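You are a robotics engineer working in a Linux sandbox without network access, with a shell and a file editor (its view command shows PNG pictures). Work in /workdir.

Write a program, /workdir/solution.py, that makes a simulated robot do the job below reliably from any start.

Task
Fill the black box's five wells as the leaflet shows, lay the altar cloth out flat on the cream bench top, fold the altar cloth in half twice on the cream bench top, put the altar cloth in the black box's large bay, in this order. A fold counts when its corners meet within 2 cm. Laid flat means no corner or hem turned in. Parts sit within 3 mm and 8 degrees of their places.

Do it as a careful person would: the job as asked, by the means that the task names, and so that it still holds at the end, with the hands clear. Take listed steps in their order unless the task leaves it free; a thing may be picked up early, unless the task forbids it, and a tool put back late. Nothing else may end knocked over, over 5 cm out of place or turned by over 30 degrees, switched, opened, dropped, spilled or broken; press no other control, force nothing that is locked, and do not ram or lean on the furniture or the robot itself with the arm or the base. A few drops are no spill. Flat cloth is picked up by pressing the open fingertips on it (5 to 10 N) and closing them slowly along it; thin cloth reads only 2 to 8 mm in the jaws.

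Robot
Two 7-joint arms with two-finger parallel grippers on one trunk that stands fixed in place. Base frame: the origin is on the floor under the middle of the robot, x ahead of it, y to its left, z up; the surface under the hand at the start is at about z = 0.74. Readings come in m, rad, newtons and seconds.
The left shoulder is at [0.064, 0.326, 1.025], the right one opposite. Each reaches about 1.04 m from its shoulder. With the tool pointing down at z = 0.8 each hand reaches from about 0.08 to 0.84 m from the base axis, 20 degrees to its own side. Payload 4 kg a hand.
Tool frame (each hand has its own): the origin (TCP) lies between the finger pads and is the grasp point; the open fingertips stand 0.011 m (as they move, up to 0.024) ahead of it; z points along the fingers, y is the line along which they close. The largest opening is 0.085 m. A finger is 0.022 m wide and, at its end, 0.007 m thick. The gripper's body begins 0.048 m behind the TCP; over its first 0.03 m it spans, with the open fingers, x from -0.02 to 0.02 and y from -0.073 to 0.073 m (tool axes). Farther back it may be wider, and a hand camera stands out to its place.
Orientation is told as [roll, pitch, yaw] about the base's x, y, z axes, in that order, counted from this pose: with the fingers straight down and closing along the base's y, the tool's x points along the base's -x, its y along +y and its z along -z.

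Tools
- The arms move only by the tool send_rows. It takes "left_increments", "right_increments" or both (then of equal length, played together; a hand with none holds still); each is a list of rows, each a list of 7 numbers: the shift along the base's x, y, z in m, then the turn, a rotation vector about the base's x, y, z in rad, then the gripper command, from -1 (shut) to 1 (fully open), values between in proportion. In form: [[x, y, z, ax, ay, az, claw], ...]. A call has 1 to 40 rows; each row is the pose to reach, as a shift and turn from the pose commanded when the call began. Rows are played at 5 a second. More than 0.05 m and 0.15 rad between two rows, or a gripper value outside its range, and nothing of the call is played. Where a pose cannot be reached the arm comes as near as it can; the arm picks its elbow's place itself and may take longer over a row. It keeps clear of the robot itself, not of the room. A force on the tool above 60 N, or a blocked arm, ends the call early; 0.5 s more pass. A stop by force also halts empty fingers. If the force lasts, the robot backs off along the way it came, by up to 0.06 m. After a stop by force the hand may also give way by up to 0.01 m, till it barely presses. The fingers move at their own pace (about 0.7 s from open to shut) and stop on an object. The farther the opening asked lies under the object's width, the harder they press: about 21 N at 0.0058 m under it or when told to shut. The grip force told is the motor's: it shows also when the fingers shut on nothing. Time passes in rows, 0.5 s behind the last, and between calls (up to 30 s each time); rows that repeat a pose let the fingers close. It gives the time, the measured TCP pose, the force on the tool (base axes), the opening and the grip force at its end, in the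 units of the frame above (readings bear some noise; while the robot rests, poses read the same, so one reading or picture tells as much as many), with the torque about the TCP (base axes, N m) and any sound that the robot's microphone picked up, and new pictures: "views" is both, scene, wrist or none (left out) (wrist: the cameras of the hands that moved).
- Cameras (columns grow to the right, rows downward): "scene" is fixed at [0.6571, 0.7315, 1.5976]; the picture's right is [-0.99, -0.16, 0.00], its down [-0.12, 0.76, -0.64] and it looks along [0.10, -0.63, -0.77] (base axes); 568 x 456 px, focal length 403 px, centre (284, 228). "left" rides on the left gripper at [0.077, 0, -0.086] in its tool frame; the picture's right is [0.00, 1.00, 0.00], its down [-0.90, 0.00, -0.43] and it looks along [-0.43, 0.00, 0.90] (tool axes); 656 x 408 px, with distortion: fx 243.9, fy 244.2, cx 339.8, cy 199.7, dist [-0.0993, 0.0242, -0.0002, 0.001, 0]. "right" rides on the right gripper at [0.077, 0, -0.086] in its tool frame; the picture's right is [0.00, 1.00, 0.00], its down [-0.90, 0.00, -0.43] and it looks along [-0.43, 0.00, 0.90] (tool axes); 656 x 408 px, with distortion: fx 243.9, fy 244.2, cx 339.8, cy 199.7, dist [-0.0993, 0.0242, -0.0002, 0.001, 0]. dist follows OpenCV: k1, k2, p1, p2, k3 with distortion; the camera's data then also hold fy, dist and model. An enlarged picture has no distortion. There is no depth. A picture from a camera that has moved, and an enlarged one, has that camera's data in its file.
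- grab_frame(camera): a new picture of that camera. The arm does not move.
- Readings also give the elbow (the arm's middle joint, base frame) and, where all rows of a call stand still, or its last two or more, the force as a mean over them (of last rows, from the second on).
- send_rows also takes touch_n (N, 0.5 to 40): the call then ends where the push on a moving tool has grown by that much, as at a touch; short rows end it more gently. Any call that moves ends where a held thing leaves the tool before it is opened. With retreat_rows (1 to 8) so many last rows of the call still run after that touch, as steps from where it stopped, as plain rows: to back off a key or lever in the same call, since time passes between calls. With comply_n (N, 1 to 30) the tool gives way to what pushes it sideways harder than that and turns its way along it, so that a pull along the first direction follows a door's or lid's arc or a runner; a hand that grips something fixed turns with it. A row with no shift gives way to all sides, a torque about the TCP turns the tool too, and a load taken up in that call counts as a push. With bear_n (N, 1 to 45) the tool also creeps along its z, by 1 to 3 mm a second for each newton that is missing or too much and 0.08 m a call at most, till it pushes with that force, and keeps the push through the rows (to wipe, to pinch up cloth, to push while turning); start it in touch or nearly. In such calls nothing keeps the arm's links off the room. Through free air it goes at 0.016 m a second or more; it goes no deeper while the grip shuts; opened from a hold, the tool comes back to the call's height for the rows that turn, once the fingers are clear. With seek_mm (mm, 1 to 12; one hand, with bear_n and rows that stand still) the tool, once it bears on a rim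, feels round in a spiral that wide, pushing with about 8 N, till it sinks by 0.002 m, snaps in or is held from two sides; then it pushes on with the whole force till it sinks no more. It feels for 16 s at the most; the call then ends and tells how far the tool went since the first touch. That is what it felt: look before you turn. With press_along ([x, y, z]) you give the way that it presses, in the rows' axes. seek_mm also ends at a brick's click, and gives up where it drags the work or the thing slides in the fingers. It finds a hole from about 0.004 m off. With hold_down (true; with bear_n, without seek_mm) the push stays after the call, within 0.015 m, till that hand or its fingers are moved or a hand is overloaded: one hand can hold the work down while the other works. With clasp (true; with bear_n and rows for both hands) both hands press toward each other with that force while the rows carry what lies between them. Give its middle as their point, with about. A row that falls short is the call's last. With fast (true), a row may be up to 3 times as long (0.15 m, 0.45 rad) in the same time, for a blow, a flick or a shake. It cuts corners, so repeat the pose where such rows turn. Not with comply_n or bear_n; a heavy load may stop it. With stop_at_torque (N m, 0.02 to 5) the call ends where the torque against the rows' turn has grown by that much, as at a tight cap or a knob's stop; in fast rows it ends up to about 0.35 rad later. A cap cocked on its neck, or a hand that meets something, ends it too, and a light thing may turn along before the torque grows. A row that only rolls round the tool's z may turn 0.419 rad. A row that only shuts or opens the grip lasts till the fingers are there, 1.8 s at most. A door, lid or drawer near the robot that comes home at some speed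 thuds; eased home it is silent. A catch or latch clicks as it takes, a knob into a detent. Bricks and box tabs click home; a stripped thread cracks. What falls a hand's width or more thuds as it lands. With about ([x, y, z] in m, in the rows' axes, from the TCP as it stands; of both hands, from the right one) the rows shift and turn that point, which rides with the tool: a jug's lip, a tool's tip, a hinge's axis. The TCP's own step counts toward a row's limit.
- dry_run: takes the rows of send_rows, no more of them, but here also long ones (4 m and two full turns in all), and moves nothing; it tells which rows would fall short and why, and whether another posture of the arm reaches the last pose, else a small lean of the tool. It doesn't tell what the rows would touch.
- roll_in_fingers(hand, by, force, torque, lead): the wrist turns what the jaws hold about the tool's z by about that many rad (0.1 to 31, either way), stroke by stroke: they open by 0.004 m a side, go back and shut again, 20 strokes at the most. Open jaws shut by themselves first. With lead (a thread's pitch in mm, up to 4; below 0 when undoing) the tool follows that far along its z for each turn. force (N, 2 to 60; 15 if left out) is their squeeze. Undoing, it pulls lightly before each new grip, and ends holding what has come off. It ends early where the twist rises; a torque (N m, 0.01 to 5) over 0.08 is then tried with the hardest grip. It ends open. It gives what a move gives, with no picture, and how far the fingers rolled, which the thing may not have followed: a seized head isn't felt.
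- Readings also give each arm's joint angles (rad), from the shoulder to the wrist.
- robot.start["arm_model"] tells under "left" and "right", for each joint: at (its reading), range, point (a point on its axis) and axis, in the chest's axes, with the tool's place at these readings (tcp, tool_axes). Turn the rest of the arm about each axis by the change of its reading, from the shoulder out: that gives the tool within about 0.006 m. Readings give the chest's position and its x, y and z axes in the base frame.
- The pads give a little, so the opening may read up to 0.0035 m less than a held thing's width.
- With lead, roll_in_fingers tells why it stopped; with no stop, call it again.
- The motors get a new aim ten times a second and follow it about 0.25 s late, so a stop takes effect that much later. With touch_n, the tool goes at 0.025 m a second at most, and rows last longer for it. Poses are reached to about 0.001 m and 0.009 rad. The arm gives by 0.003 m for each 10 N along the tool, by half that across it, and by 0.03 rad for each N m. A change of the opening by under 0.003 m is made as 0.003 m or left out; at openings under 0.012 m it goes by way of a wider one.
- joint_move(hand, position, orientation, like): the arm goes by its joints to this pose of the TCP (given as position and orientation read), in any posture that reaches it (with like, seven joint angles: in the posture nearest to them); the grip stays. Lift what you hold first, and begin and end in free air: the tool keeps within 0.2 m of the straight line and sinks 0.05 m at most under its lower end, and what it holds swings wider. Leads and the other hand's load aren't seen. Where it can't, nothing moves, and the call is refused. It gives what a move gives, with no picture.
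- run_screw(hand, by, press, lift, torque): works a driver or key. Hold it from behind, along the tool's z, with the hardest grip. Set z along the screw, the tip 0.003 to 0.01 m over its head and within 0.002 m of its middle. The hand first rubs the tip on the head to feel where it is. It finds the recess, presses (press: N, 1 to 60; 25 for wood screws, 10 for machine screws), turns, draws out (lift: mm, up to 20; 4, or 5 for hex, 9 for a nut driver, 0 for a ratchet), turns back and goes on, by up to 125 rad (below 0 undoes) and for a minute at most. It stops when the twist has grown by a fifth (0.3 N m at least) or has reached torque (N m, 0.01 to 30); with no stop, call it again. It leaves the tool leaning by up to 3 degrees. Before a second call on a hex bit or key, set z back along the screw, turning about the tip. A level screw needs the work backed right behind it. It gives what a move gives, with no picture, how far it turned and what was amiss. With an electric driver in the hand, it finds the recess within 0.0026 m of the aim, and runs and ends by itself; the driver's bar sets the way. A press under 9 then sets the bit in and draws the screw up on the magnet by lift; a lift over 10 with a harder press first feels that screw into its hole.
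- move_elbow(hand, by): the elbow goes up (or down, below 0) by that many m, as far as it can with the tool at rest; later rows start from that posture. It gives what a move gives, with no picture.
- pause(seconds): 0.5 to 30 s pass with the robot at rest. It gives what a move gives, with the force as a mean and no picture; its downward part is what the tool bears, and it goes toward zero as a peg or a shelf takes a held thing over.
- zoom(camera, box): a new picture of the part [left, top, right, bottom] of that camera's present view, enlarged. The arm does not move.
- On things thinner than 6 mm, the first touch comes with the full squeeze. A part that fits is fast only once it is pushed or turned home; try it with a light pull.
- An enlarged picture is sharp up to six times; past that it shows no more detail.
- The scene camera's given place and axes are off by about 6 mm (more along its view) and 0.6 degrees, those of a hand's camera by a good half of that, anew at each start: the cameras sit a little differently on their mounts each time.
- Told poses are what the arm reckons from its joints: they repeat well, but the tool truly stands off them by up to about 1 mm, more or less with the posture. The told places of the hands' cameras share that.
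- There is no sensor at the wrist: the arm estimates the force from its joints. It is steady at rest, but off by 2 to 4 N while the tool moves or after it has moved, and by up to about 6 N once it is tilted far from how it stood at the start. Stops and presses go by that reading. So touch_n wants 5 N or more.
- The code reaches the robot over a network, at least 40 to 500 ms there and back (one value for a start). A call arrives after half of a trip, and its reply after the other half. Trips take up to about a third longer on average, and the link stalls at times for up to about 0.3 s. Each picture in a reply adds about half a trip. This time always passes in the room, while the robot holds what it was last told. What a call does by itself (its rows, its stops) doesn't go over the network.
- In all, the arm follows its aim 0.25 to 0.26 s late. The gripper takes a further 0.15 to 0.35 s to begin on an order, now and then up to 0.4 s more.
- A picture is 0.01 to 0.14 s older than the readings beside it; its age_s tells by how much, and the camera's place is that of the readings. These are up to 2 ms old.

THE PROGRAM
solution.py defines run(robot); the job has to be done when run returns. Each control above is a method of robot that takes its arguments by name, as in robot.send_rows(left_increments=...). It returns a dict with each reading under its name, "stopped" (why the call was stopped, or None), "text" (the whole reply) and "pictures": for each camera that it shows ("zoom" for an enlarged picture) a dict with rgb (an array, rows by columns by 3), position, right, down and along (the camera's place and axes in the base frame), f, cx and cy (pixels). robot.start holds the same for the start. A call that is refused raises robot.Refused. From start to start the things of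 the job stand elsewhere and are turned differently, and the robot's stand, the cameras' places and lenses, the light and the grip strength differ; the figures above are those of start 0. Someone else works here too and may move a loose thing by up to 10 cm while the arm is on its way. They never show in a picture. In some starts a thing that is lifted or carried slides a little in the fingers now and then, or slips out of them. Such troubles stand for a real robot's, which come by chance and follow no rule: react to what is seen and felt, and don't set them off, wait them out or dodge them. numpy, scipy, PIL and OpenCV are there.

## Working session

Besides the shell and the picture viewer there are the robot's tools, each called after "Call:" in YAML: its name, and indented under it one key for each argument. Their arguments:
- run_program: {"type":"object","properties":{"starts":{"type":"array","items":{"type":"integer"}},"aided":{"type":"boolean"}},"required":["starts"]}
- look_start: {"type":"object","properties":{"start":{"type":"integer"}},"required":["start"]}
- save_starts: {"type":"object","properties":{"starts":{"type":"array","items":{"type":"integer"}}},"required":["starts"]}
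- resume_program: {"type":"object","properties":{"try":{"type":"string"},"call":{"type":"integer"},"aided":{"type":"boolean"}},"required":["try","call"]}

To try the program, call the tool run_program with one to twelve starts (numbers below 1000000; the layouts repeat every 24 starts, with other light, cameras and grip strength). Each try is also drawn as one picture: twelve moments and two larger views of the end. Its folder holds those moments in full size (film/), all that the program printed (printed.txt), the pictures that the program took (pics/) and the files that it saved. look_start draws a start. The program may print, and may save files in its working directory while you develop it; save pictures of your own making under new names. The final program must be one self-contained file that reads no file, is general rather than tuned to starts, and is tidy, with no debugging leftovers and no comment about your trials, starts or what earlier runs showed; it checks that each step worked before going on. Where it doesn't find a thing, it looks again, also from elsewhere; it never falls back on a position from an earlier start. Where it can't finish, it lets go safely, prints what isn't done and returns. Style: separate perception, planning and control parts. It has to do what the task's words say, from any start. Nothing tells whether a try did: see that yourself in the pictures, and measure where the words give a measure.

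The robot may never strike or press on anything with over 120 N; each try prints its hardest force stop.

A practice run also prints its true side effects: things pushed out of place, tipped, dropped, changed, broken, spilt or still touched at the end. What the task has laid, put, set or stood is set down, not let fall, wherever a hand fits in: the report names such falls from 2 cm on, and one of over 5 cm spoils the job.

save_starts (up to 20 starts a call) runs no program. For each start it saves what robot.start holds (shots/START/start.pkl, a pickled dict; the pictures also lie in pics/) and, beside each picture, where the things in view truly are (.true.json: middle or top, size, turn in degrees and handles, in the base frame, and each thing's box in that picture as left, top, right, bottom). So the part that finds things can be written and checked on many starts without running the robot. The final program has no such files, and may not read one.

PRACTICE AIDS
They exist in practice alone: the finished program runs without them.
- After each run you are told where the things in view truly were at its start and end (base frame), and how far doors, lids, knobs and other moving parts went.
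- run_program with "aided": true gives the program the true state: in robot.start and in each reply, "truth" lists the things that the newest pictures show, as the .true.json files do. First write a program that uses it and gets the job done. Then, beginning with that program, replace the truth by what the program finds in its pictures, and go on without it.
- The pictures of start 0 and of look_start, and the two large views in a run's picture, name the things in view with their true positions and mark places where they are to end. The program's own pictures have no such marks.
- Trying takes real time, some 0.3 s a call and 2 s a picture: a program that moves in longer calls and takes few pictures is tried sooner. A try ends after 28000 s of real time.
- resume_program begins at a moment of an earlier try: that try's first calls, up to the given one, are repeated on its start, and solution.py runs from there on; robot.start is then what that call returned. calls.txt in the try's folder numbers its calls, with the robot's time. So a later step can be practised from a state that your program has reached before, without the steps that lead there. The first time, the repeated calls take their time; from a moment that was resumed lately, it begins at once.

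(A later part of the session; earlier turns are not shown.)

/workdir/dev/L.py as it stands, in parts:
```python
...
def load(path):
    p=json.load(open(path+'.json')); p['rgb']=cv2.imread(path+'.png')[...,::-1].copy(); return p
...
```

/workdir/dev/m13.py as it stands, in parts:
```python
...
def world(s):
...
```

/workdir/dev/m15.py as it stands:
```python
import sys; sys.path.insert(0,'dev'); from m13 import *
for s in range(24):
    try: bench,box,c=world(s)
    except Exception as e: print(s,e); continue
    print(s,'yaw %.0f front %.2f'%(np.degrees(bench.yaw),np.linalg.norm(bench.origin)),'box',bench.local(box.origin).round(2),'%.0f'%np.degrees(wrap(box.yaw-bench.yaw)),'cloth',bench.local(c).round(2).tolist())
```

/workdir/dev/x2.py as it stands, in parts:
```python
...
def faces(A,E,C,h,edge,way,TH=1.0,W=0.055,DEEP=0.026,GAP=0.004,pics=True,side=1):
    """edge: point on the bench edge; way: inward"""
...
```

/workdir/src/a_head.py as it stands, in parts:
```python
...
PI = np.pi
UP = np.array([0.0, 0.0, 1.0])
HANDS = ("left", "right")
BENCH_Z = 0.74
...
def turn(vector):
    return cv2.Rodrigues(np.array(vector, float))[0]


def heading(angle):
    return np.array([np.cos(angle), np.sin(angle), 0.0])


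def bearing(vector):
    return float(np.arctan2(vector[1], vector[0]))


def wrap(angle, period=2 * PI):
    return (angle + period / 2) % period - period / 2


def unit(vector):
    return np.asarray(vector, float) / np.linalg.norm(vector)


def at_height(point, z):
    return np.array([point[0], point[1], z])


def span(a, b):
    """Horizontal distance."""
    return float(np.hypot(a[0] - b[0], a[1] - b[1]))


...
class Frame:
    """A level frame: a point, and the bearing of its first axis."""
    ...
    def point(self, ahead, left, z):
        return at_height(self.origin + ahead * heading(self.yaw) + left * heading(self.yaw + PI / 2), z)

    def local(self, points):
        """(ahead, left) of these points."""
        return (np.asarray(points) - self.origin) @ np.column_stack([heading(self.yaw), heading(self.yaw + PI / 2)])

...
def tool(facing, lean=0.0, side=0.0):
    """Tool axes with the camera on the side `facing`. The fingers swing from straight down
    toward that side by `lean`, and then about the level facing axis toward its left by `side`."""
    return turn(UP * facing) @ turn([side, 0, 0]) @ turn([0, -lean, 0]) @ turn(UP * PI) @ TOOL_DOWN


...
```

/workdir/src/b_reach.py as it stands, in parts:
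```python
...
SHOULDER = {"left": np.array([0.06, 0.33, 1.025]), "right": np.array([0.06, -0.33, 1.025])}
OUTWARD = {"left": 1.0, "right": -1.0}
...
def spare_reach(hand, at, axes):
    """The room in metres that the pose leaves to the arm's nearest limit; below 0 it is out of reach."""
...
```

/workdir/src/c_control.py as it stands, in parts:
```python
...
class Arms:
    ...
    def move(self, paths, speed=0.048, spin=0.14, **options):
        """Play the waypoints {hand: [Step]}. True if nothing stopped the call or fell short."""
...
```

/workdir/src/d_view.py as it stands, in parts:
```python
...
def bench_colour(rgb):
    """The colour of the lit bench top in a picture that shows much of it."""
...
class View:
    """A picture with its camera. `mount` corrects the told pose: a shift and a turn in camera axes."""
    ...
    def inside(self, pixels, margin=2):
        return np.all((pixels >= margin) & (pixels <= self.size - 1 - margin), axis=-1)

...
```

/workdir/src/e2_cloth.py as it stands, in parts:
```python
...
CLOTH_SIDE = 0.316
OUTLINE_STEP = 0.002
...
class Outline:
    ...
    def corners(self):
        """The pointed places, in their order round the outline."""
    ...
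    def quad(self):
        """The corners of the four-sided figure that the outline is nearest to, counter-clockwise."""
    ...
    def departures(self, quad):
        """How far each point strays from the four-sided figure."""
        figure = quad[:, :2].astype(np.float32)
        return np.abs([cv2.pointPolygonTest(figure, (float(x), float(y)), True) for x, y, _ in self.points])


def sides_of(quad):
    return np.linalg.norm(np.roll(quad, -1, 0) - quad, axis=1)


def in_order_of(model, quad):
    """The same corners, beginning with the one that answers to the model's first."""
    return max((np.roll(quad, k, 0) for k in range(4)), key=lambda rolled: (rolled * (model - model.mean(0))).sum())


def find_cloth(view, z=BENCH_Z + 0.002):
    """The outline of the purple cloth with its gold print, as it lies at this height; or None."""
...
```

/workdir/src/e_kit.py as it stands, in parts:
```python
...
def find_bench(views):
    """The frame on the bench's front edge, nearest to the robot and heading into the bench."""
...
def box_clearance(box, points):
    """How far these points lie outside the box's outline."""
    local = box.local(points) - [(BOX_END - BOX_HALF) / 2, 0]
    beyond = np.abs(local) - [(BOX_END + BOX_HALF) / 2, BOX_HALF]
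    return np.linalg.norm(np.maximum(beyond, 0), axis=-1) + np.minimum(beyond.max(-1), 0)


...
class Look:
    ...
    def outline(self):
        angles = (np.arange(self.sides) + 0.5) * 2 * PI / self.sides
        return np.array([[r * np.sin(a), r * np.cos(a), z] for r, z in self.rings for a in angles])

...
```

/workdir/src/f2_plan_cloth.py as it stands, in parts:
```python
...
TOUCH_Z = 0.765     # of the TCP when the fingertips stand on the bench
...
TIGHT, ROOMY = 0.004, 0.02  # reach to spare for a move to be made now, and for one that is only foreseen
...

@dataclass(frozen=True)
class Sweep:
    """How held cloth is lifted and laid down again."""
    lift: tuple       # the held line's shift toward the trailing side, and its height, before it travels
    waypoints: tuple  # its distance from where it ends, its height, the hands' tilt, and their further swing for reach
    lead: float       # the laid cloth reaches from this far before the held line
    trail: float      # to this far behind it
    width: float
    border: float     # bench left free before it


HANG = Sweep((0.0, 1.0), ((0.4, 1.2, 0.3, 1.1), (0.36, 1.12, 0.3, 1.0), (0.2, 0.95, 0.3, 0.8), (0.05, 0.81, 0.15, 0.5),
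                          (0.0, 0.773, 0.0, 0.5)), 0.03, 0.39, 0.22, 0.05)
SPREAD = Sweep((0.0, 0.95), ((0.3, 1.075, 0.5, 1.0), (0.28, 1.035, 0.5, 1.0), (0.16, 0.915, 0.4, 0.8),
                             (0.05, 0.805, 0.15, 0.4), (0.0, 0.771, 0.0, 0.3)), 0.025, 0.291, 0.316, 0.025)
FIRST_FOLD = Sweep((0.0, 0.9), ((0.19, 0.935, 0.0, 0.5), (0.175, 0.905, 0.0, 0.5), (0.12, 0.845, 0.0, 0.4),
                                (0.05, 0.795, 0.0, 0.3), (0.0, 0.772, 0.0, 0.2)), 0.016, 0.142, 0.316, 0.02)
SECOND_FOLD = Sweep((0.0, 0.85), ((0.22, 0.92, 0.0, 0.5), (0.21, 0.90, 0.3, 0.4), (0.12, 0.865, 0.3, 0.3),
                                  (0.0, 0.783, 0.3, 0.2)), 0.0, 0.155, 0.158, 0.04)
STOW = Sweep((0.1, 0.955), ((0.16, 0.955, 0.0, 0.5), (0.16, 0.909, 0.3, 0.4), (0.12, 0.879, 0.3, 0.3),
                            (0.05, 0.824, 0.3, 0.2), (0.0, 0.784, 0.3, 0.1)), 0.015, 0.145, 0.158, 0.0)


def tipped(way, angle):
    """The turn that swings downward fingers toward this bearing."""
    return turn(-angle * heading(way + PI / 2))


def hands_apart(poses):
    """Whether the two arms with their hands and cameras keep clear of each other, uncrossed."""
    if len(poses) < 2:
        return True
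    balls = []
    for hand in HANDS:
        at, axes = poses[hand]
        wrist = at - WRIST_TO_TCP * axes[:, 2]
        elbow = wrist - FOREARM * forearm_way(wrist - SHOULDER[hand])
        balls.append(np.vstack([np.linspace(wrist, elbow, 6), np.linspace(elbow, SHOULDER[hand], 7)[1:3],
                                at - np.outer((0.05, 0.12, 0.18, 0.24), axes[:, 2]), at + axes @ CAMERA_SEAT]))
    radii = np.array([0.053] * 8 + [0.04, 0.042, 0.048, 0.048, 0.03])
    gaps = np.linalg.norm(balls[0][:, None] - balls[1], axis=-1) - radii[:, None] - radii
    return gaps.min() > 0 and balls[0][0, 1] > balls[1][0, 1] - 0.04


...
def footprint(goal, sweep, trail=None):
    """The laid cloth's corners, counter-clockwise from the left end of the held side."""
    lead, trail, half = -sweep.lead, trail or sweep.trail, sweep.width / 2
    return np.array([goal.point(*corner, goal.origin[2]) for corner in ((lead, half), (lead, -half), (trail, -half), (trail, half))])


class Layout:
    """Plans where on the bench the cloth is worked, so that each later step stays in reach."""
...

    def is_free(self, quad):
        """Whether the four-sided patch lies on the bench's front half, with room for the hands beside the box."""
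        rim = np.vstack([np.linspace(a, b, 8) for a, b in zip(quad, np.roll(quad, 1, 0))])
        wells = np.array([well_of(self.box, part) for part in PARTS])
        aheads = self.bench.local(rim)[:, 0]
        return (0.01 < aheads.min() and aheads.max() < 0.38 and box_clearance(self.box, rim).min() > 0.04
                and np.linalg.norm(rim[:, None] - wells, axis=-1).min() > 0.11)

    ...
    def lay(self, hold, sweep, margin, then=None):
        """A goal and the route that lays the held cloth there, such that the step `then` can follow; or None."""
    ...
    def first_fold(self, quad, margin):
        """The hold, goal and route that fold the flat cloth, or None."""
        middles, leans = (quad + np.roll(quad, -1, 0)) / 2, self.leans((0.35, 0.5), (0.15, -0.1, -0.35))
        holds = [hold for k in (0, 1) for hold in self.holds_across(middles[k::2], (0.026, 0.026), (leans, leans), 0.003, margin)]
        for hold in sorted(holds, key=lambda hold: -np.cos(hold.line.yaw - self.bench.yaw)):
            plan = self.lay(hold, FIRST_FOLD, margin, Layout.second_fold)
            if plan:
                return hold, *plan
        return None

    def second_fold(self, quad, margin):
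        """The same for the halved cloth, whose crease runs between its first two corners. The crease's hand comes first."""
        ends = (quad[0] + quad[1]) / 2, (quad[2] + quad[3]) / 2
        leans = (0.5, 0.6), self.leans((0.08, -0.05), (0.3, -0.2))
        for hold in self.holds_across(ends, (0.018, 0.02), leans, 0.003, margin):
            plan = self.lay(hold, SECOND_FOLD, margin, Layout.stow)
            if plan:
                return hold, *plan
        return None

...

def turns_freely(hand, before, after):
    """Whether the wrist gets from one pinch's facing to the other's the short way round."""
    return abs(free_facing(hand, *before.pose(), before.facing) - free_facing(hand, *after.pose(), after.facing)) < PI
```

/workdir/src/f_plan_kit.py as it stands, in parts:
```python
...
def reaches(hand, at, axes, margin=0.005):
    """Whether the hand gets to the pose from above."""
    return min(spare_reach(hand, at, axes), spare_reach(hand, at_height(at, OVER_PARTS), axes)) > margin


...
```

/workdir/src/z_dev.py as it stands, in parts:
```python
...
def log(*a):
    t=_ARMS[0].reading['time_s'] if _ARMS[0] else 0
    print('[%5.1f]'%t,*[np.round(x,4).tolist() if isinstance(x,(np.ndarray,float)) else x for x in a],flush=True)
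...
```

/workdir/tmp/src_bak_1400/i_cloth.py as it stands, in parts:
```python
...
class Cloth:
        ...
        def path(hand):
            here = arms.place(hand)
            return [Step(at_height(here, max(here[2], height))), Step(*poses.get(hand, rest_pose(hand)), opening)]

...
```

View /workdir/tmp/a.png

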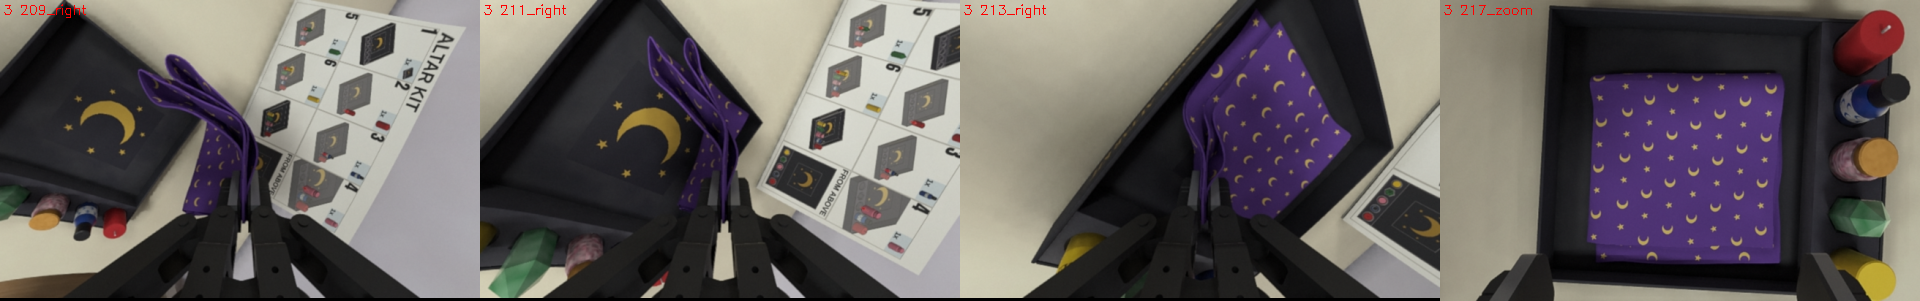

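```bash
cd /workdir; cp -r src tmp/src_bak_1615; cat src/f_plan_kit.py | sed -n 1,60p; python3 dev/m15.py | head -30; cat dev/L.py
```

```text
# ======================================================================================
# Planning: the parts
# ======================================================================================

GRIP_HEIGHT = 0.051  # of the TCP above a standing part's foot
JAW_PLAY = 0.012
OVER_PARTS = 0.875   # a TCP at this height passes over all parts
SLIDE_ROOM = 0.025   # kept under a carried part, which may slide down in the fingers
TIP_AHEAD = 0.022    # of the fingertips before the TCP when nearly shut


@dataclass
class Grasp:
    at: np.ndarray
    axes: np.ndarray
    opening: float
    room: float = 0.0
    raises: bool = False  # whether more lean stands the part up


def obstacle_points(box, poses):
    """Points on the box's rim and on the parts {part: pose}."""
    top = box.grid(np.linspace(-BOX_HALF, BOX_END, 54), np.linspace(-BOX_HALF, BOX_HALF, 44), BOX_TOP).reshape(-1, 3)
    rim = top[np.abs(box.local(top)).max(1) > BAY_HALF - 0.001]
    points = [rim, rim - 0.012 * UP]
    for part, pose in poses.items():
        hull = Look((), tuple((part.width / 2, z) for z in np.linspace(0, part.height, 8)), sides=12)
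        points.append(pose.foot + hull.outline @ pose.axes.T)
    return np.vstack(points)


def hand_room(at, axes, opening, points):
    """The least gap between the points and the fingers, their links, the gripper's body and its camera."""
    local = (points - at) @ axes
    local[:, 1] = np.abs(local[:, 1])
    half = opening / 2
    blocks = np.array([[(-0.011, half, -0.005), (0.011, half + 0.009, TIP_AHEAD)],
                       [(-0.014, half, -0.025), (0.014, half + 0.017, -0.005)],
                       [(-0.02, half, -0.048), (0.02, half + 0.032, -0.025)],
                       [(-0.038, 0, -0.3), (0.038, 0.07, -0.06)],
                       [(0.04, 0, -0.12), (0.1, 0.025, -0.07)]])
    beyond = np.maximum(blocks[:, :1] - local, local - blocks[:, 1:])
    return float((np.linalg.norm(np.maximum(beyond, 0), axis=-1) + np.minimum(beyond.max(-1), 0)).min())


def reaches(hand, at, axes, margin=0.005):
    """Whether the hand gets to the pose from above."""
    return min(spare_reach(hand, at, axes), spare_reach(hand, at_height(at, OVER_PARTS), axes)) > margin


def grip_point(foot, facing, lean):
    """Where the TCP is when the pads' ends hold a part that stands on `foot`."""
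    return foot + GRIP_HEIGHT * UP - 0.016 * np.sin(lean) * heading(facing)


def seating_facing(hand, box, part, lean):
    """The facing at the well that keeps the fingers out of the row and a prism's faces in line; or None."""
    row = box.yaw + PI / 2
0 yaw 0 front 0.49 box [ 0.27 -0.3 ] -80 cloth [[0.09, 0.47], [0.11, 0.32], [0.16, 0.28], [0.31, 0.43]]
1 yaw 0 front 0.54 box [ 0.24 -0.26] -93 cloth [[0.09, 0.42], [0.11, 0.28], [0.16, 0.23], [0.31, 0.38]]
2 yaw 0 front 0.54 box [ 0.22 -0.37] -94 cloth [[0.09, 0.32], [0.11, 0.18], [0.16, 0.13], [0.31, 0.28]]
3 yaw 0 front 0.54 box [ 0.23 -0.35] -93 cloth [[0.09, 0.42], [0.11, 0.28], [0.16, 0.23], [0.31, 0.38]]
4 yaw 0 front 0.54 box [ 0.22 -0.3 ] -93 cloth [[0.09, 0.42], [0.11, 0.28], [0.16, 0.23], [0.31, 0.38]]
5 yaw 0 front 0.54 box [ 0.23 -0.35] -102 cloth [[0.09, 0.42], [0.11, 0.28], [0.16, 0.23], [0.31, 0.38]]
6 yaw 0 front 0.49 box [ 0.22 -0.26] -88 cloth [[0.09, 0.37], [0.11, 0.23], [0.16, 0.18], [0.31, 0.33]]
7 yaw 0 front 0.54 box [ 0.22 -0.34] -92 cloth [[0.09, 0.42], [0.11, 0.28], [0.16, 0.23], [0.31, 0.38]]
8 yaw 0 front 0.49 box [ 0.25 -0.3 ] -110 cloth [[0.09, 0.47], [0.11, 0.32], [0.16, 0.28], [0.31, 0.43]]
9 yaw 0 front 0.49 box [ 0.21 -0.34] -89 cloth [[0.09, 0.37], [0.11, 0.22], [0.16, 0.18], [0.31, 0.33]]
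10 yaw 0 front 0.54 box [ 0.21 -0.31] -88 cloth [[0.09, 0.42], [0.11, 0.28], [0.16, 0.23], [0.31, 0.38]]
11 yaw 0 front 0.49 box [ 0.27 -0.29] -83 cloth [[0.09, 0.37], [0.11, 0.22], [0.16, 0.18], [0.31, 0.33]]
12 yaw 0 front 0.49 box [ 0.22 -0.28] -96 cloth [[0.09, 0.37], [0.11, 0.22], [0.16, 0.18], [0.31, 0.33]]
13 yaw 0 front 0.49 box [ 0.26 -0.36] -93 cloth [[0.09, 0.37], [0.11, 0.22], [0.16, 0.18], [0.31, 0.33]]
14 yaw 0 front 0.54 box [ 0.23 -0.2 ] -98 cloth [[0.09, 0.42], [0.11, 0.28], [0.16, 0.23], [0.31, 0.38]]
15 yaw 0 front 0.49 box [ 0.24 -0.35] -105 cloth [[0.09, 0.37], [0.11, 0.22], [0.16, 0.18], [0.31, 0.33]]
16 yaw -45 front 0.54 box [ 0.23 -0.2 ] -71 cloth [[0.09, 0.42], [0.11, 0.28], [0.16, 0.23], [0.31, 0.38]]
17 yaw 0 front 0.54 box [ 0.21 -0.3 ] -90 cloth [[0.09, 0.42], [0.11, 0.28], [0.16, 0.23], [0.31, 0.38]]
18 yaw 0 front 0.49 box [ 0.21 -0.33] -89 cloth [[0.09, 0.37], [0.11, 0.22], [0.16, 0.18], [0.31, 0.33]]
19 yaw 0 front 0.49 box [ 0.21 -0.36] -84 cloth [[0.09, 0.37], [0.11, 0.23], [0.16, 0.18], [0.31, 0.33]]
20 yaw 0 front 0.54 box [ 0.23 -0.27] -91 cloth [[0.09, 0.42], [0.11, 0.28], [0.16, 0.23], [0.31, 0.38]]
21 yaw 0 front 0.54 box [ 0.23 -0.26] -92 cloth [[0.09, 0.42], [0.11, 0.28], [0.16, 0.23], [0.31, 0.38]]
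22 yaw 0 front 0.54 box [ 0.21 -0.22] -92 cloth [[0.09, 0.52], [0.11, 0.38], [0.16, 0.33], [0.31, 0.48]]
23 yaw 0 front 0.54 box [ 0.21 -0.27] -95 cloth [[0.09, 0.42], [0.11, 0.28], [0.16, 0.23], [0.31, 0.38]]
import json,glob,os,sys,numpy as np,cv2
def src(*names):
    g={}
    code=''.join(open('/workdir/src/'+n+'.py').read() for n in names)
    exec(compile(code,'src','exec'),g); return g
def load(path):
    p=json.load(open(path+'.json')); p['rgb']=cv2.imread(path+'.png')[...,::-1].copy(); return p
def run(prefix): return sorted(glob.glob('/workdir/runs/%s*'%prefix))[-1]
```

```bash
cd /workdir; cat > dev/m19.py <<'EOF'
import sys; sys.path.insert(0,'dev'); from L import *
g=src('a_head','d_view','e_kit','e2_cloth'); g['log']=lambda *a:None; globals().update(g)
M=np.array([0.0026, -0.0038, -0.0004, 0.002, -0.0033, -0.0024])
for f in ('070_start3/pics/200_right','069_start3/pics/200_right','064_start3/pics/193_right'):
    p=load('runs/'+f); v=View(p,M,bench_colour(p['rgb'])); b=find_bench([v]); print(f,v.origin.round(3),b)
    o=find_cloth(v,0.748); print(o.quad().round(4)[:,:2].tolist(),sides_of(o.quad()).round(4),o.sure.mean())
for f in ('063_start3/pics/193_zoom','064_start3/pics/185_zoom','065_start3/pics/186_zoom'):
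    p=load('runs/'+f); v=View(p,np.zeros(6),bench_colour(p['rgb']))
    o=find_cloth(v,0.748); q=o.quad(); print(f,q.round(4)[:,:2].tolist(),sides_of(q).round(4),o.sure.mean(),o.departures(q).max().round(4))
EOF
python3 dev/m19.py
```

```text
070_start3/pics/200_right [0.583 0.038 1.05 ] Frame(origin=array([0.53946044, 0.00289737, 0.        ]), yaw=np.float64(0.005370806200927995))
[[0.4973, 0.0332], [0.6125, -0.074], [0.7152, 0.0436], [0.6049, 0.1469]] [0.1573 0.1561 0.1512 0.1566] 0.7906976744186046
069_start3/pics/200_right [0.567 0.026 1.05 ] Frame(origin=array([0.53942124, 0.00344589, 0.        ]), yaw=np.float64(0.006388039724144928))
[[0.5094, 0.1107], [0.5104, -0.0485], [0.669, -0.0419], [0.6648, 0.1077]] [0.1591 0.1587 0.1497 0.1554] 0.7920792079207921
064_start3/pics/193_right [0.558 0.028 1.049] Frame(origin=array([0.53946752, 0.00351647, 0.        ]), yaw=np.float64(0.0065183177067962735))
[[0.5066, -0.0387], [0.6624, -0.0587], [0.6855, 0.0943], [0.526, 0.1157]] [0.1571 0.1548 0.1609 0.1556] 0.75
063_start3/pics/193_zoom [[0.685, 0.206], [0.6841, 0.0474], [0.8481, 0.0561], [0.8397, 0.2094]] [0.1586 0.1643 0.1535 0.1547] 1.0 0.0041
064_start3/pics/185_zoom [[0.672, 0.0433], [0.8225, 0.035], [0.8344, 0.1892], [0.678, 0.1981]] [0.1508 0.1546 0.1567 0.1549] 1.0 0.006
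065_start3/pics/186_zoom [[0.6731, 0.1984], [0.679, 0.0425], [0.8281, 0.0448], [0.8301, 0.1989]] [0.1561 0.1491 0.1541 0.157 ] 1.0 0.0028
```

```bash
cd /workdir; python3 - <<'EOF'
import re
p='src/f2_plan_cloth.py'; s=open(p).read()
a=s.index("SECOND_FOLD = Sweep("); b=s.index("def tipped(way, angle)")
s=s[:a]+'''

@dataclass(frozen=True)
class Flap:
    """A part of a stack that is slid out over the bench's edge, to be taken by its faces."""
    ends: tuple    # choices of the corners round the flap, with those opposite
    length: float  # of the cloth between the jaws
    play: float    # it may overhang by this much more


SHORT_END = Flap((([1, 2], [3, 0]), ([3, 0], [1, 2])), 0.019, 0.007)
OPEN_CORNER = Flap((([0], [2]),), 0.036, 0.009)
EDGE_TILT, EDGE_OPEN, EDGE_GAP, EDGE_DIP = 1.0, 0.07, 0.004, 0.043
HALF_Z, QUARTER_Z = BENCH_Z + 0.005, BENCH_Z + 0.008


@dataclass
class Carry:
    """One hand's poses for taking a flap, lifting it, laying it down and drawing away; and where the cloth then lies."""
    hand: str
    grip: list
    lift: list
    lay: list
    leave: list
    patch: np.ndarray


'''+s[b:]
s=s.replace('''def hands_apart(poses):''','''def by_tips(point, way, tilt, side, opening=0.0):
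    """The pose with the lower fingertip at the point. The fingers tilt toward `way` and close in that upright plane."""
    axes = tipped(way, tilt) @ tool(way + side * PI / 2)
    across = np.cos(tilt) * heading(way) + np.sin(tilt) * UP
    return point + opening / 2 * across - (0.024 - 1.6 * opening ** 2) * axes[:, 2], axes


def tips_route(hand, stations, side, margin):
    """The poses for these stations (point, way, least tilt, greatest tilt), or None if one is out of reach."""
    route = [next((pose for pose in (by_tips(point, way, tilt, side) for tilt in np.arange(least, most + 0.01, 0.05))
                   if spare_reach(hand, *pose) > margin), None) for point, way, least, most in stations]
    return route if all(route) else None


def hands_apart(poses):''')
s=s.replace('''    def is_free(self, quad):
        """Whether the four-sided patch lies on the bench's front half, with room for the hands beside the box."""''','''    def is_free(self, quad, border=0.01, gap=0.04):
        """Whether the four-sided patch lies on the bench's front half, this far from its edge and from the box."""''')
s=s.replace("return (0.01 < aheads.min() and aheads.max() < 0.38 and box_clearance(self.box, rim).min() > 0.04","return (border < aheads.min() and aheads.max() < 0.38 and box_clearance(self.box, rim).min() > gap")
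s=s.replace("plan = self.lay(hold, FIRST_FOLD, margin, Layout.second_fold)","plan = self.lay(hold, FIRST_FOLD, margin, Layout.slide_half)")
a=s.index("    def second_fold(self, quad, margin):"); b=s.index("def turns_freely(")
s=s[:a]+'''    def slide(self, quad, middle, swing, margin):
        """The hand and poses that slide the stack under the fingertips to this place and turn it so far; or None."""
        start, left = quad.mean(0), self.bench.local(middle)[1]
        pivots = [(start + middle) / 2] * int(abs(swing) < 0.3)
        pivots += [self.bench.point(span(quad[0], start), left + shift, BENCH_Z) for shift in (0, 0.04, -0.04, 0.08, -0.08)]
        shares = np.r_[0, np.linspace(0.15, 1, 1 + int(abs(swing) / 0.4)), 1] * (swing + SLIDE_LAG_TURN * np.tanh(10 * swing))
        for leans, pivot in itertools.product(((0.0,), (0.0, 0.15, -0.15, 0.3, -0.3, 0.45)), pivots):
            points = [start, *[pivot] * (len(shares) - 2), middle + SLIDE_LAG * unit(at_height(middle - pivot, 0) + 1e-9)]
            if not all(self.is_free(moved(quad, *station), -0.06, 0.02) for station in list(zip(points, shares))[1:]):
                continue
            for hand, aside in itertools.product(sorted(HANDS, key=lambda hand: span(pivot, SHOULDER[hand])), (0, 0.5, -0.5)):
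                facing = bearing(pivot - SHOULDER[hand]) - 0.25 * OUTWARD[hand] - swing / 2 + aside
                poses = [next((pose for pose in (pressing(point, facing + share, lean) for lean in leans)
                               if reaches(hand, *pose, margin)), None) for point, share in zip(points, shares)]
                if all(poses):
                    return hand, poses
        return None

    def slide_out(self, quad, flap, then, margin):
        """The slide that makes the flap overhang where the step `then` can follow, and the patch after it; or None."""
        options, here = [], self.bench.local(quad.mean(0))[1]
        for (near, far), left in itertools.product(flap.ends, np.r_[here, np.arange(-0.6, 0.61, 0.03)]):
            near, far = quad[near].mean(0), quad[far].mean(0)
            swing = wrap(self.bench.yaw - bearing(far - near))
            middle = self.bench.point(span(near, far) / 2 - flap.length - EDGE_GAP, left, BENCH_Z)
            options.append((abs(left - here) + 0.1 * abs(swing), middle, swing))
        for _, middle, swing in sorted(options, key=lambda option: option[0]):
            patch = moved(quad, middle, swing)
            slide = self.is_free(patch, -0.06) and then(self, patch, margin + 0.008) and self.slide(quad, middle, swing, margin)
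            if slide:
                return *slide, patch
        return None

    def slide_half(self, quad, margin):
        return self.slide_out(quad, SHORT_END, Layout.second_fold, margin)

    def slide_quarter(self, quad, margin):
        return self.slide_out(quad, OPEN_CORNER, Layout.stow, margin)

    def lip(self, quad, flap):
        """If the flap overhangs as it should: a frame where the fingertips meet on it, and the corners opposite."""
        near, far = min(flap.ends, key=lambda ends: self.bench.local(quad[ends[0]].mean(0))[0])
        end, way = quad[near].mean(0), bearing(quad[far].mean(0) - quad[near].mean(0))
        depth = -self.bench.local(end)[0] - EDGE_GAP
        if abs(wrap(way - self.bench.yaw)) > 0.12 or not -0.006 < depth - flap.length < flap.play:
            return None, far
        return Frame(at_height(end + min(depth, flap.length) * heading(way), BENCH_Z + 0.002), way), far

    @staticmethod
    def edge_grip(hand, lip, side, margin):
        """The poses that bring the lower finger in under the flap, raise it and shut the jaws; or None."""
        grip = [by_tips(lip.point(ahead, 0, lip.origin[2] + rise), lip.yaw, EDGE_TILT, side, opening)
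                for ahead, rise, opening in ((-0.035, 0.02, EDGE_OPEN), (-0.035, -EDGE_DIP, EDGE_OPEN),
                                             (0, -EDGE_DIP, EDGE_OPEN), (0, 0, EDGE_OPEN), (0, 0.003, 0.0))]
        return grip if all(spare_reach(hand, *pose) > margin for pose in grip) else None

    def second_fold(self, quad, margin):
        """The carry that lays the half's overhanging end on its other one, or None. The crease joins the first two corners."""
        lip, far = self.lip(quad, SHORT_END)
        if not lip:
            return None
        end = lip.local(quad[far].mean(0))[0]
        arm = CLOTH_SIDE / 2 - FLAP_FALL
        stations = [(lip.point(end - CLOTH_SIDE / 2 + ahead * arm, 0, HALF_Z + rise * arm), lip.yaw, tilt, tilt + 0.25)
                    for ahead, rise, tilt in ((-0.63, 0.68, 0.7), (0, 1.05, 0.3), (0.63, 0.65, 0.25), (1, 0.115, 0.25))]
        creased = (quad[[1, 3]] + quad[[0, 2]]) / 2
        patch = np.array([quad[3], quad[0], *creased] if 3 in far else [quad[2], *creased[::-1], quad[1]])
        for hand in sorted(HANDS, key=lambda hand: span(lip.origin, SHOULDER[hand])):
            side = -OUTWARD[hand]
            grip, route = self.edge_grip(hand, lip, side, margin), tips_route(hand, stations, side, margin + 0.03)
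            if grip and route:
                at, axes = route[-1]
                leave = [(at + ahead * heading(lip.yaw) + rise * UP, axes) for ahead, rise in ((0.02, 0.008), (0.03, 0.05))]
                return Carry(hand, grip, route[:2], route[2:], leave, patch + (QUARTER_Z - patch[0, 2]) * UP)
        return None

    def stow(self, quad, margin):
        """The carry that takes the quarter by its first corner, where all layers end, and trails it across the bay
        toward the wells; or None."""
        hand, (lip, _) = self.box_hand, self.lip(quad, OPEN_CORNER)
        if not lip:
            return None
        side = max((1, -1), key=lambda side: np.cos(self.box.yaw + side * 0.75 * PI - self.bench.yaw))
        bay = Frame(self.box.origin, self.box.yaw + side * 0.75 * PI)
        stations = [(lip.point(0.05, 0, 0.847), lip.yaw, 0.75, 0.9), (lip.point(0.11, 0, 0.98), lip.yaw, 0.45, 0.8)]
        stations += [(bay.point(ahead, 0, z), bay.yaw, tilt, tilt + slack) for ahead, z, tilt, slack in (
            (0.07, 0.98, 0.45, 0.45), (0.1, 0.93, 0.45, 0.45), (0.084, 0.908, 0.45, 0.4), (0.036, 0.86, 0.45, 0.3),
            (-0.012, 0.806, 0.4, 0.2), (-0.053, 0.764, 0.3, 0.1))]
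        grip, route = self.edge_grip(hand, lip, side, margin), tips_route(hand, stations, side, margin)
        if not (grip and route):
            return None
        leave = [(route[-1][0] + rise * UP, route[-1][1]) for rise in (0.008, 0.07)]
        patch = moved(quad + 0.005 * UP, bay.origin, bay.yaw - lip.yaw)
        return Carry(hand, grip, route[:3], route[3:], leave, patch)


def pressing(point, facing, lean):
    """The pose whose wide open fingertips stand on either side of the point."""
    return at_height(point - 0.017 * np.sin(lean) * heading(facing), TOUCH_Z), tool(facing, lean)


'''+s[b:]
s=s.replace("EDGE_TILT, EDGE_OPEN, EDGE_GAP, EDGE_DIP = 1.0, 0.07, 0.004, 0.043\n","EDGE_TILT, EDGE_OPEN, EDGE_GAP, EDGE_DIP = 1.0, 0.07, 0.004, 0.043\nFLAP_FALL = 0.036  # how far beyond the fingertips the held end comes to lie\nSLIDE_LAG, SLIDE_LAG_TURN = 0.003, 0.03  # of a stack behind the fingertips that slide it\n")
open(p,'w').write(s)

p='src/e2_cloth.py'; s=open(p).read()
s=s.replace('''        figure = quad[:, :2].astype(np.float32)
        return np.abs([cv2.pointPolygonTest(figure, (float(x), float(y)), True) for x, y, _ in self.points])
''','''        return np.abs(beyond(quad, self.points))
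''')
s=s.replace('''def in_order_of(model, quad):''','''def beyond(quad, points):
    """How far each point lies outside the convex, counter-clockwise figure; below 0 it lies inside."""
    normals = np.cross(np.roll(quad, -1, 0) - quad, UP) / sides_of(quad)[:, None]
    return ((points[:, None] - quad) * normals).sum(-1).max(1)


def moved(quad, middle, swing):
    return at_height(middle, quad[0, 2]) + (quad - quad.mean(0)) @ turn(swing * UP).T


def in_order_of(model, quad):''')
s+='''

def fit_patch(outline, model, bench):
    """The model patch moved onto the outline, of which a part may droop over the bench's edge; None if they differ."""
    points = outline.points[outline.sure & (bench.local(outline.points)[:, 0] > 0.01)]
    if len(points) * OUTLINE_STEP < 0.6 * sides_of(model).sum():
        return None
    fit = least_squares(lambda move: beyond(moved(model, move, move[2]), points), [*outline.middle[:2], 0.0],
                        loss="soft_l1", f_scale=0.002)
    log("fit", fit.x, np.percentile(np.abs(fit.fun), [50, 90, 100]))  # DEV
    return moved(model, fit.x, fit.x[2]) if np.percentile(np.abs(fit.fun), 90) < 0.008 else None
'''
open(p,'w').write(s)
EOF
sed -i 's/^    ends: tuple    # choices.*/&/' src/f2_plan_cloth.py
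cat > dev/m16.py <<'EOF'
import sys; sys.path.insert(0,'dev'); from m13 import *
for s in map(int,sys.argv[2:]):
    bench,box,c=world(s); L=Layout(bench,box,'right',bool(int(sys.argv[1]))); print('== start',s,'front %.2f'%np.linalg.norm(bench.origin),'box',bench.local(box.origin).round(2))
    ok=[]; t=time.process_time()
    for left in np.arange(-0.15,0.46,0.015):
        sq=footprint(Frame(bench.point(0.025+SPREAD.lead,left,0.74),bench.yaw),SPREAD)
        if not L.is_free(sq): continue
        p=L.first_fold(sq,ROOMY)
        if p: ok.append(round(left,3)); last=p
    print('  ok',ok[:1],ok[-1:],'%.1f s'%(time.process_time()-t))
    if not ok: continue
    p=last; print('     fold1',fmt(bench,p)); t=time.process_time()
    def sl(p): return p and (p[0],bench.local(p[2].mean(0)).round(3).tolist(),[(bench.local(a).round(2).tolist(),round(float(np.arccos(-x[2,2])),2)) for a,x in (p[1][0],p[1][1],p[1][-1])])
    def ca(c): return c and (c.hand,[round(float(np.arccos(-x[2,2])),2) for a,x in c.lift+c.lay],'spare %.3f'%min(spare_reach(c.hand,*q) for q in c.grip))
    p=L.slide_half(footprint(p[1],FIRST_FOLD),TIGHT); print('     slide',sl(p))
    if not p: continue
    c=L.second_fold(p[2],TIGHT); print('     fold2',ca(c))
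    p=L.slide_quarter(c.patch,TIGHT); print('     slide',sl(p))
    if not p: continue
    c=L.stow(p[2],TIGHT); print('     stow',ca(c),'%.1f s'%(time.process_time()-t))
EOF
timeout 500 python3 dev/m16.py 1 3 0 8 14 22 16
```

```text
== start 3 front 0.54 box [ 0.23 -0.35]
  ok [np.float64(-0.03)] [np.float64(0.18)] 0.6 s
     fold1 {'r': ([0.18, 0.05], 90, np.float64(0.5)), 'l': ([0.18, 0.31], -90, np.float64(0.35))} turn 0 goal [0.2, 0.0] way -180
     slide ('left', [0.135, 0.0], [([0.13, 0.0], 0.0), ([0.18, 0.08], 0.0), ([0.13, -0.0], 0.0)])
     fold2 ('left', [0.7, 0.3, 0.3, 0.4], 'spare 0.113')
     slide ('left', [0.072, 0.0], [([0.21, -0.0], 0.3), ([0.11, 0.0], 0.0), ([0.07, 0.0], 0.0)])
     stow ('right', [0.75, 0.45, 0.45, 0.45, 0.45, 0.45, 0.4, 0.3], 'spare 0.113') 0.1 s
== start 0 front 0.49 box [ 0.27 -0.3 ]
  ok [np.float64(0.03)] [np.float64(0.285)] 0.4 s
     fold1 {'r': ([0.18, 0.15], 90, np.float64(0.5)), 'l': ([0.18, 0.42], -90, np.float64(0.35))} turn 0 goal [0.2, 0.0] way -180
     slide ('left', [0.135, 0.0], [([0.13, 0.0], 0.0), ([0.18, 0.0], 0.0), ([0.13, 0.0], 0.0)])
     fold2 ('left', [0.7, 0.3, 0.25, 0.25], 'spare 0.091')
     slide ('left', [0.072, 0.0], [([0.21, -0.0], 0.15), ([0.11, 0.0], 0.0), ([0.07, 0.0], 0.0)])
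     stow ('right', [0.75, 0.45, 0.45, 0.45, 0.45, 0.45, 0.4, 0.3], 'spare 0.091') 0.1 s
== start 8 front 0.49 box [ 0.25 -0.3 ]
  ok [np.float64(0.03)] [np.float64(0.285)] 0.3 s
     fold1 {'r': ([0.18, 0.15], 90, np.float64(0.5)), 'l': ([0.18, 0.42], -90, np.float64(0.35))} turn 0 goal [0.2, 0.06] way -180
     slide ('left', [0.135, 0.06], [([0.13, 0.06], 0.0), ([0.18, 0.06], 0.0), ([0.13, 0.06], 0.0)])
     fold2 ('left', [0.7, 0.3, 0.25, 0.25], 'spare 0.038')
     slide ('left', [0.072, 0.06], [([0.21, 0.06], 0.0), ([0.11, 0.06], 0.0), ([0.07, 0.06], 0.0)])
     stow ('right', [0.75, 0.45, 0.45, 0.45, 0.45, 0.45, 0.4, 0.3], 'spare 0.147') 0.0 s
== start 14 front 0.54 box [ 0.23 -0.2 ]
  ok [np.float64(0.12)] [np.float64(0.18)] 0.3 s
     fold1 {'r': ([0.18, 0.05], 90, np.float64(0.5)), 'l': ([0.18, 0.31], -90, np.float64(0.35))} turn 0 goal [0.2, 0.15] way -180
     slide ('left', [0.135, 0.12], [([0.13, 0.15], 0.0), ([0.18, 0.12], 0.0), ([0.13, 0.12], 0.0)])
     fold2 ('left', [0.7, 0.3, 0.25, 0.25], 'spare 0.016')
     slide ('left', [0.072, 0.12], [([0.21, 0.12], 0.15), ([0.11, 0.12], 0.0), ([0.07, 0.12], 0.0)])
     stow ('right', [0.75, 0.45, 0.45, 0.45, 0.45, 0.45, 0.4, 0.3], 'spare 0.214') 0.1 s
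== start 22 front 0.54 box [ 0.21 -0.22]
  ok [np.float64(0.09)] [np.float64(0.18)] 0.3 s
     fold1 {'r': ([0.18, 0.05], 90, np.float64(0.5)), 'l': ([0.18, 0.31], -90, np.float64(0.35))} turn 0 goal [0.2, 0.09] way -180
     slide ('left', [0.135, 0.09], [([0.13, 0.09], 0.0), ([0.18, 0.09], 0.0), ([0.13, 0.09], 0.0)])
     fold2 ('left', [0.7, 0.3, 0.25, 0.3], 'spare 0.039')
     slide ('left', [0.072, 0.09], [([0.21, 0.09], 0.15), ([0.11, 0.09], 0.0), ([0.07, 0.09], 0.0)])
     stow ('right', [0.75, 0.45, 0.45, 0.45, 0.45, 0.45, 0.4, 0.3], 'spare 0.193') 0.0 s
== start 16 front 0.54 box [ 0.23 -0.2 ]
  ok [] [] 0.1 s
```

```bash
cd /workdir; ls src dev; wc -l src/*; cat dev/b.sh
```

```text
dev:
L.py
an.py
b.sh
e1.py
e10.py
e11.py
e12.py
e13.py
e14.py
e15.py
e16.py
e17.py
e18.py
e19.py
e2.py
e20.py
e21.py
e22.py
e23.py
e24.py
e25.py
e26.py
e3.py
e30.py
e31.py
e32.py
e4.py
e40.py
e41.py
e42.py
e43.py
e44.py
e45.py
e46.py
e47.py
e48.py
e49.py
e5.py
e50.py
e51.py
e52.py
e53.py
e54.py
e55.py
e6.py
e7.py
e8.py
e9.py
grid.py
last.sh
m1.py
m10.py
m11.py
m12.py
m13.py
m14.py
m15.py
m16.py
m17.py
m18.py
m19.py
m2.py
m3.py
m4.py
m5.py
m6.py
m7.py
m8.py
m9.py
mont.py
o.sh
sheet.py
t.py
x0.py
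x1.py
x2.py

src:
a_head.py
b_reach.py
c_control.py
d_view.py
e2_cloth.py
e_kit.py
f2_plan_cloth.py
f_plan_kit.py
g_eyes.py
h_wells.py
i_cloth.py
z_dev.py
    88 src/a_head.py
    68 src/b_reach.py
   117 src/c_control.py
   117 src/d_view.py
   158 src/e2_cloth.py
   350 src/e_kit.py
   450 src/f2_plan_cloth.py
   132 src/f_plan_kit.py
    40 src/g_eyes.py
   288 src/h_wells.py
   303 src/i_cloth.py
    33 src/z_dev.py
  2144 total
#!/bin/bash
cd /workdir; cat src/a_head.py src/d_view.py src/e_kit.py $(ls src/e2_*.py 2>/dev/null) src/b_reach.py src/f_plan_kit.py $(ls src/f2_*.py 2>/dev/null) src/c_control.py src/g_eyes.py src/h_wells.py $(ls src/i_*.py 2>/dev/null) src/z_dev.py dev/$1.py > solution.py; python3 -c "import ast;ast.parse(open('solution.py').read())"
```

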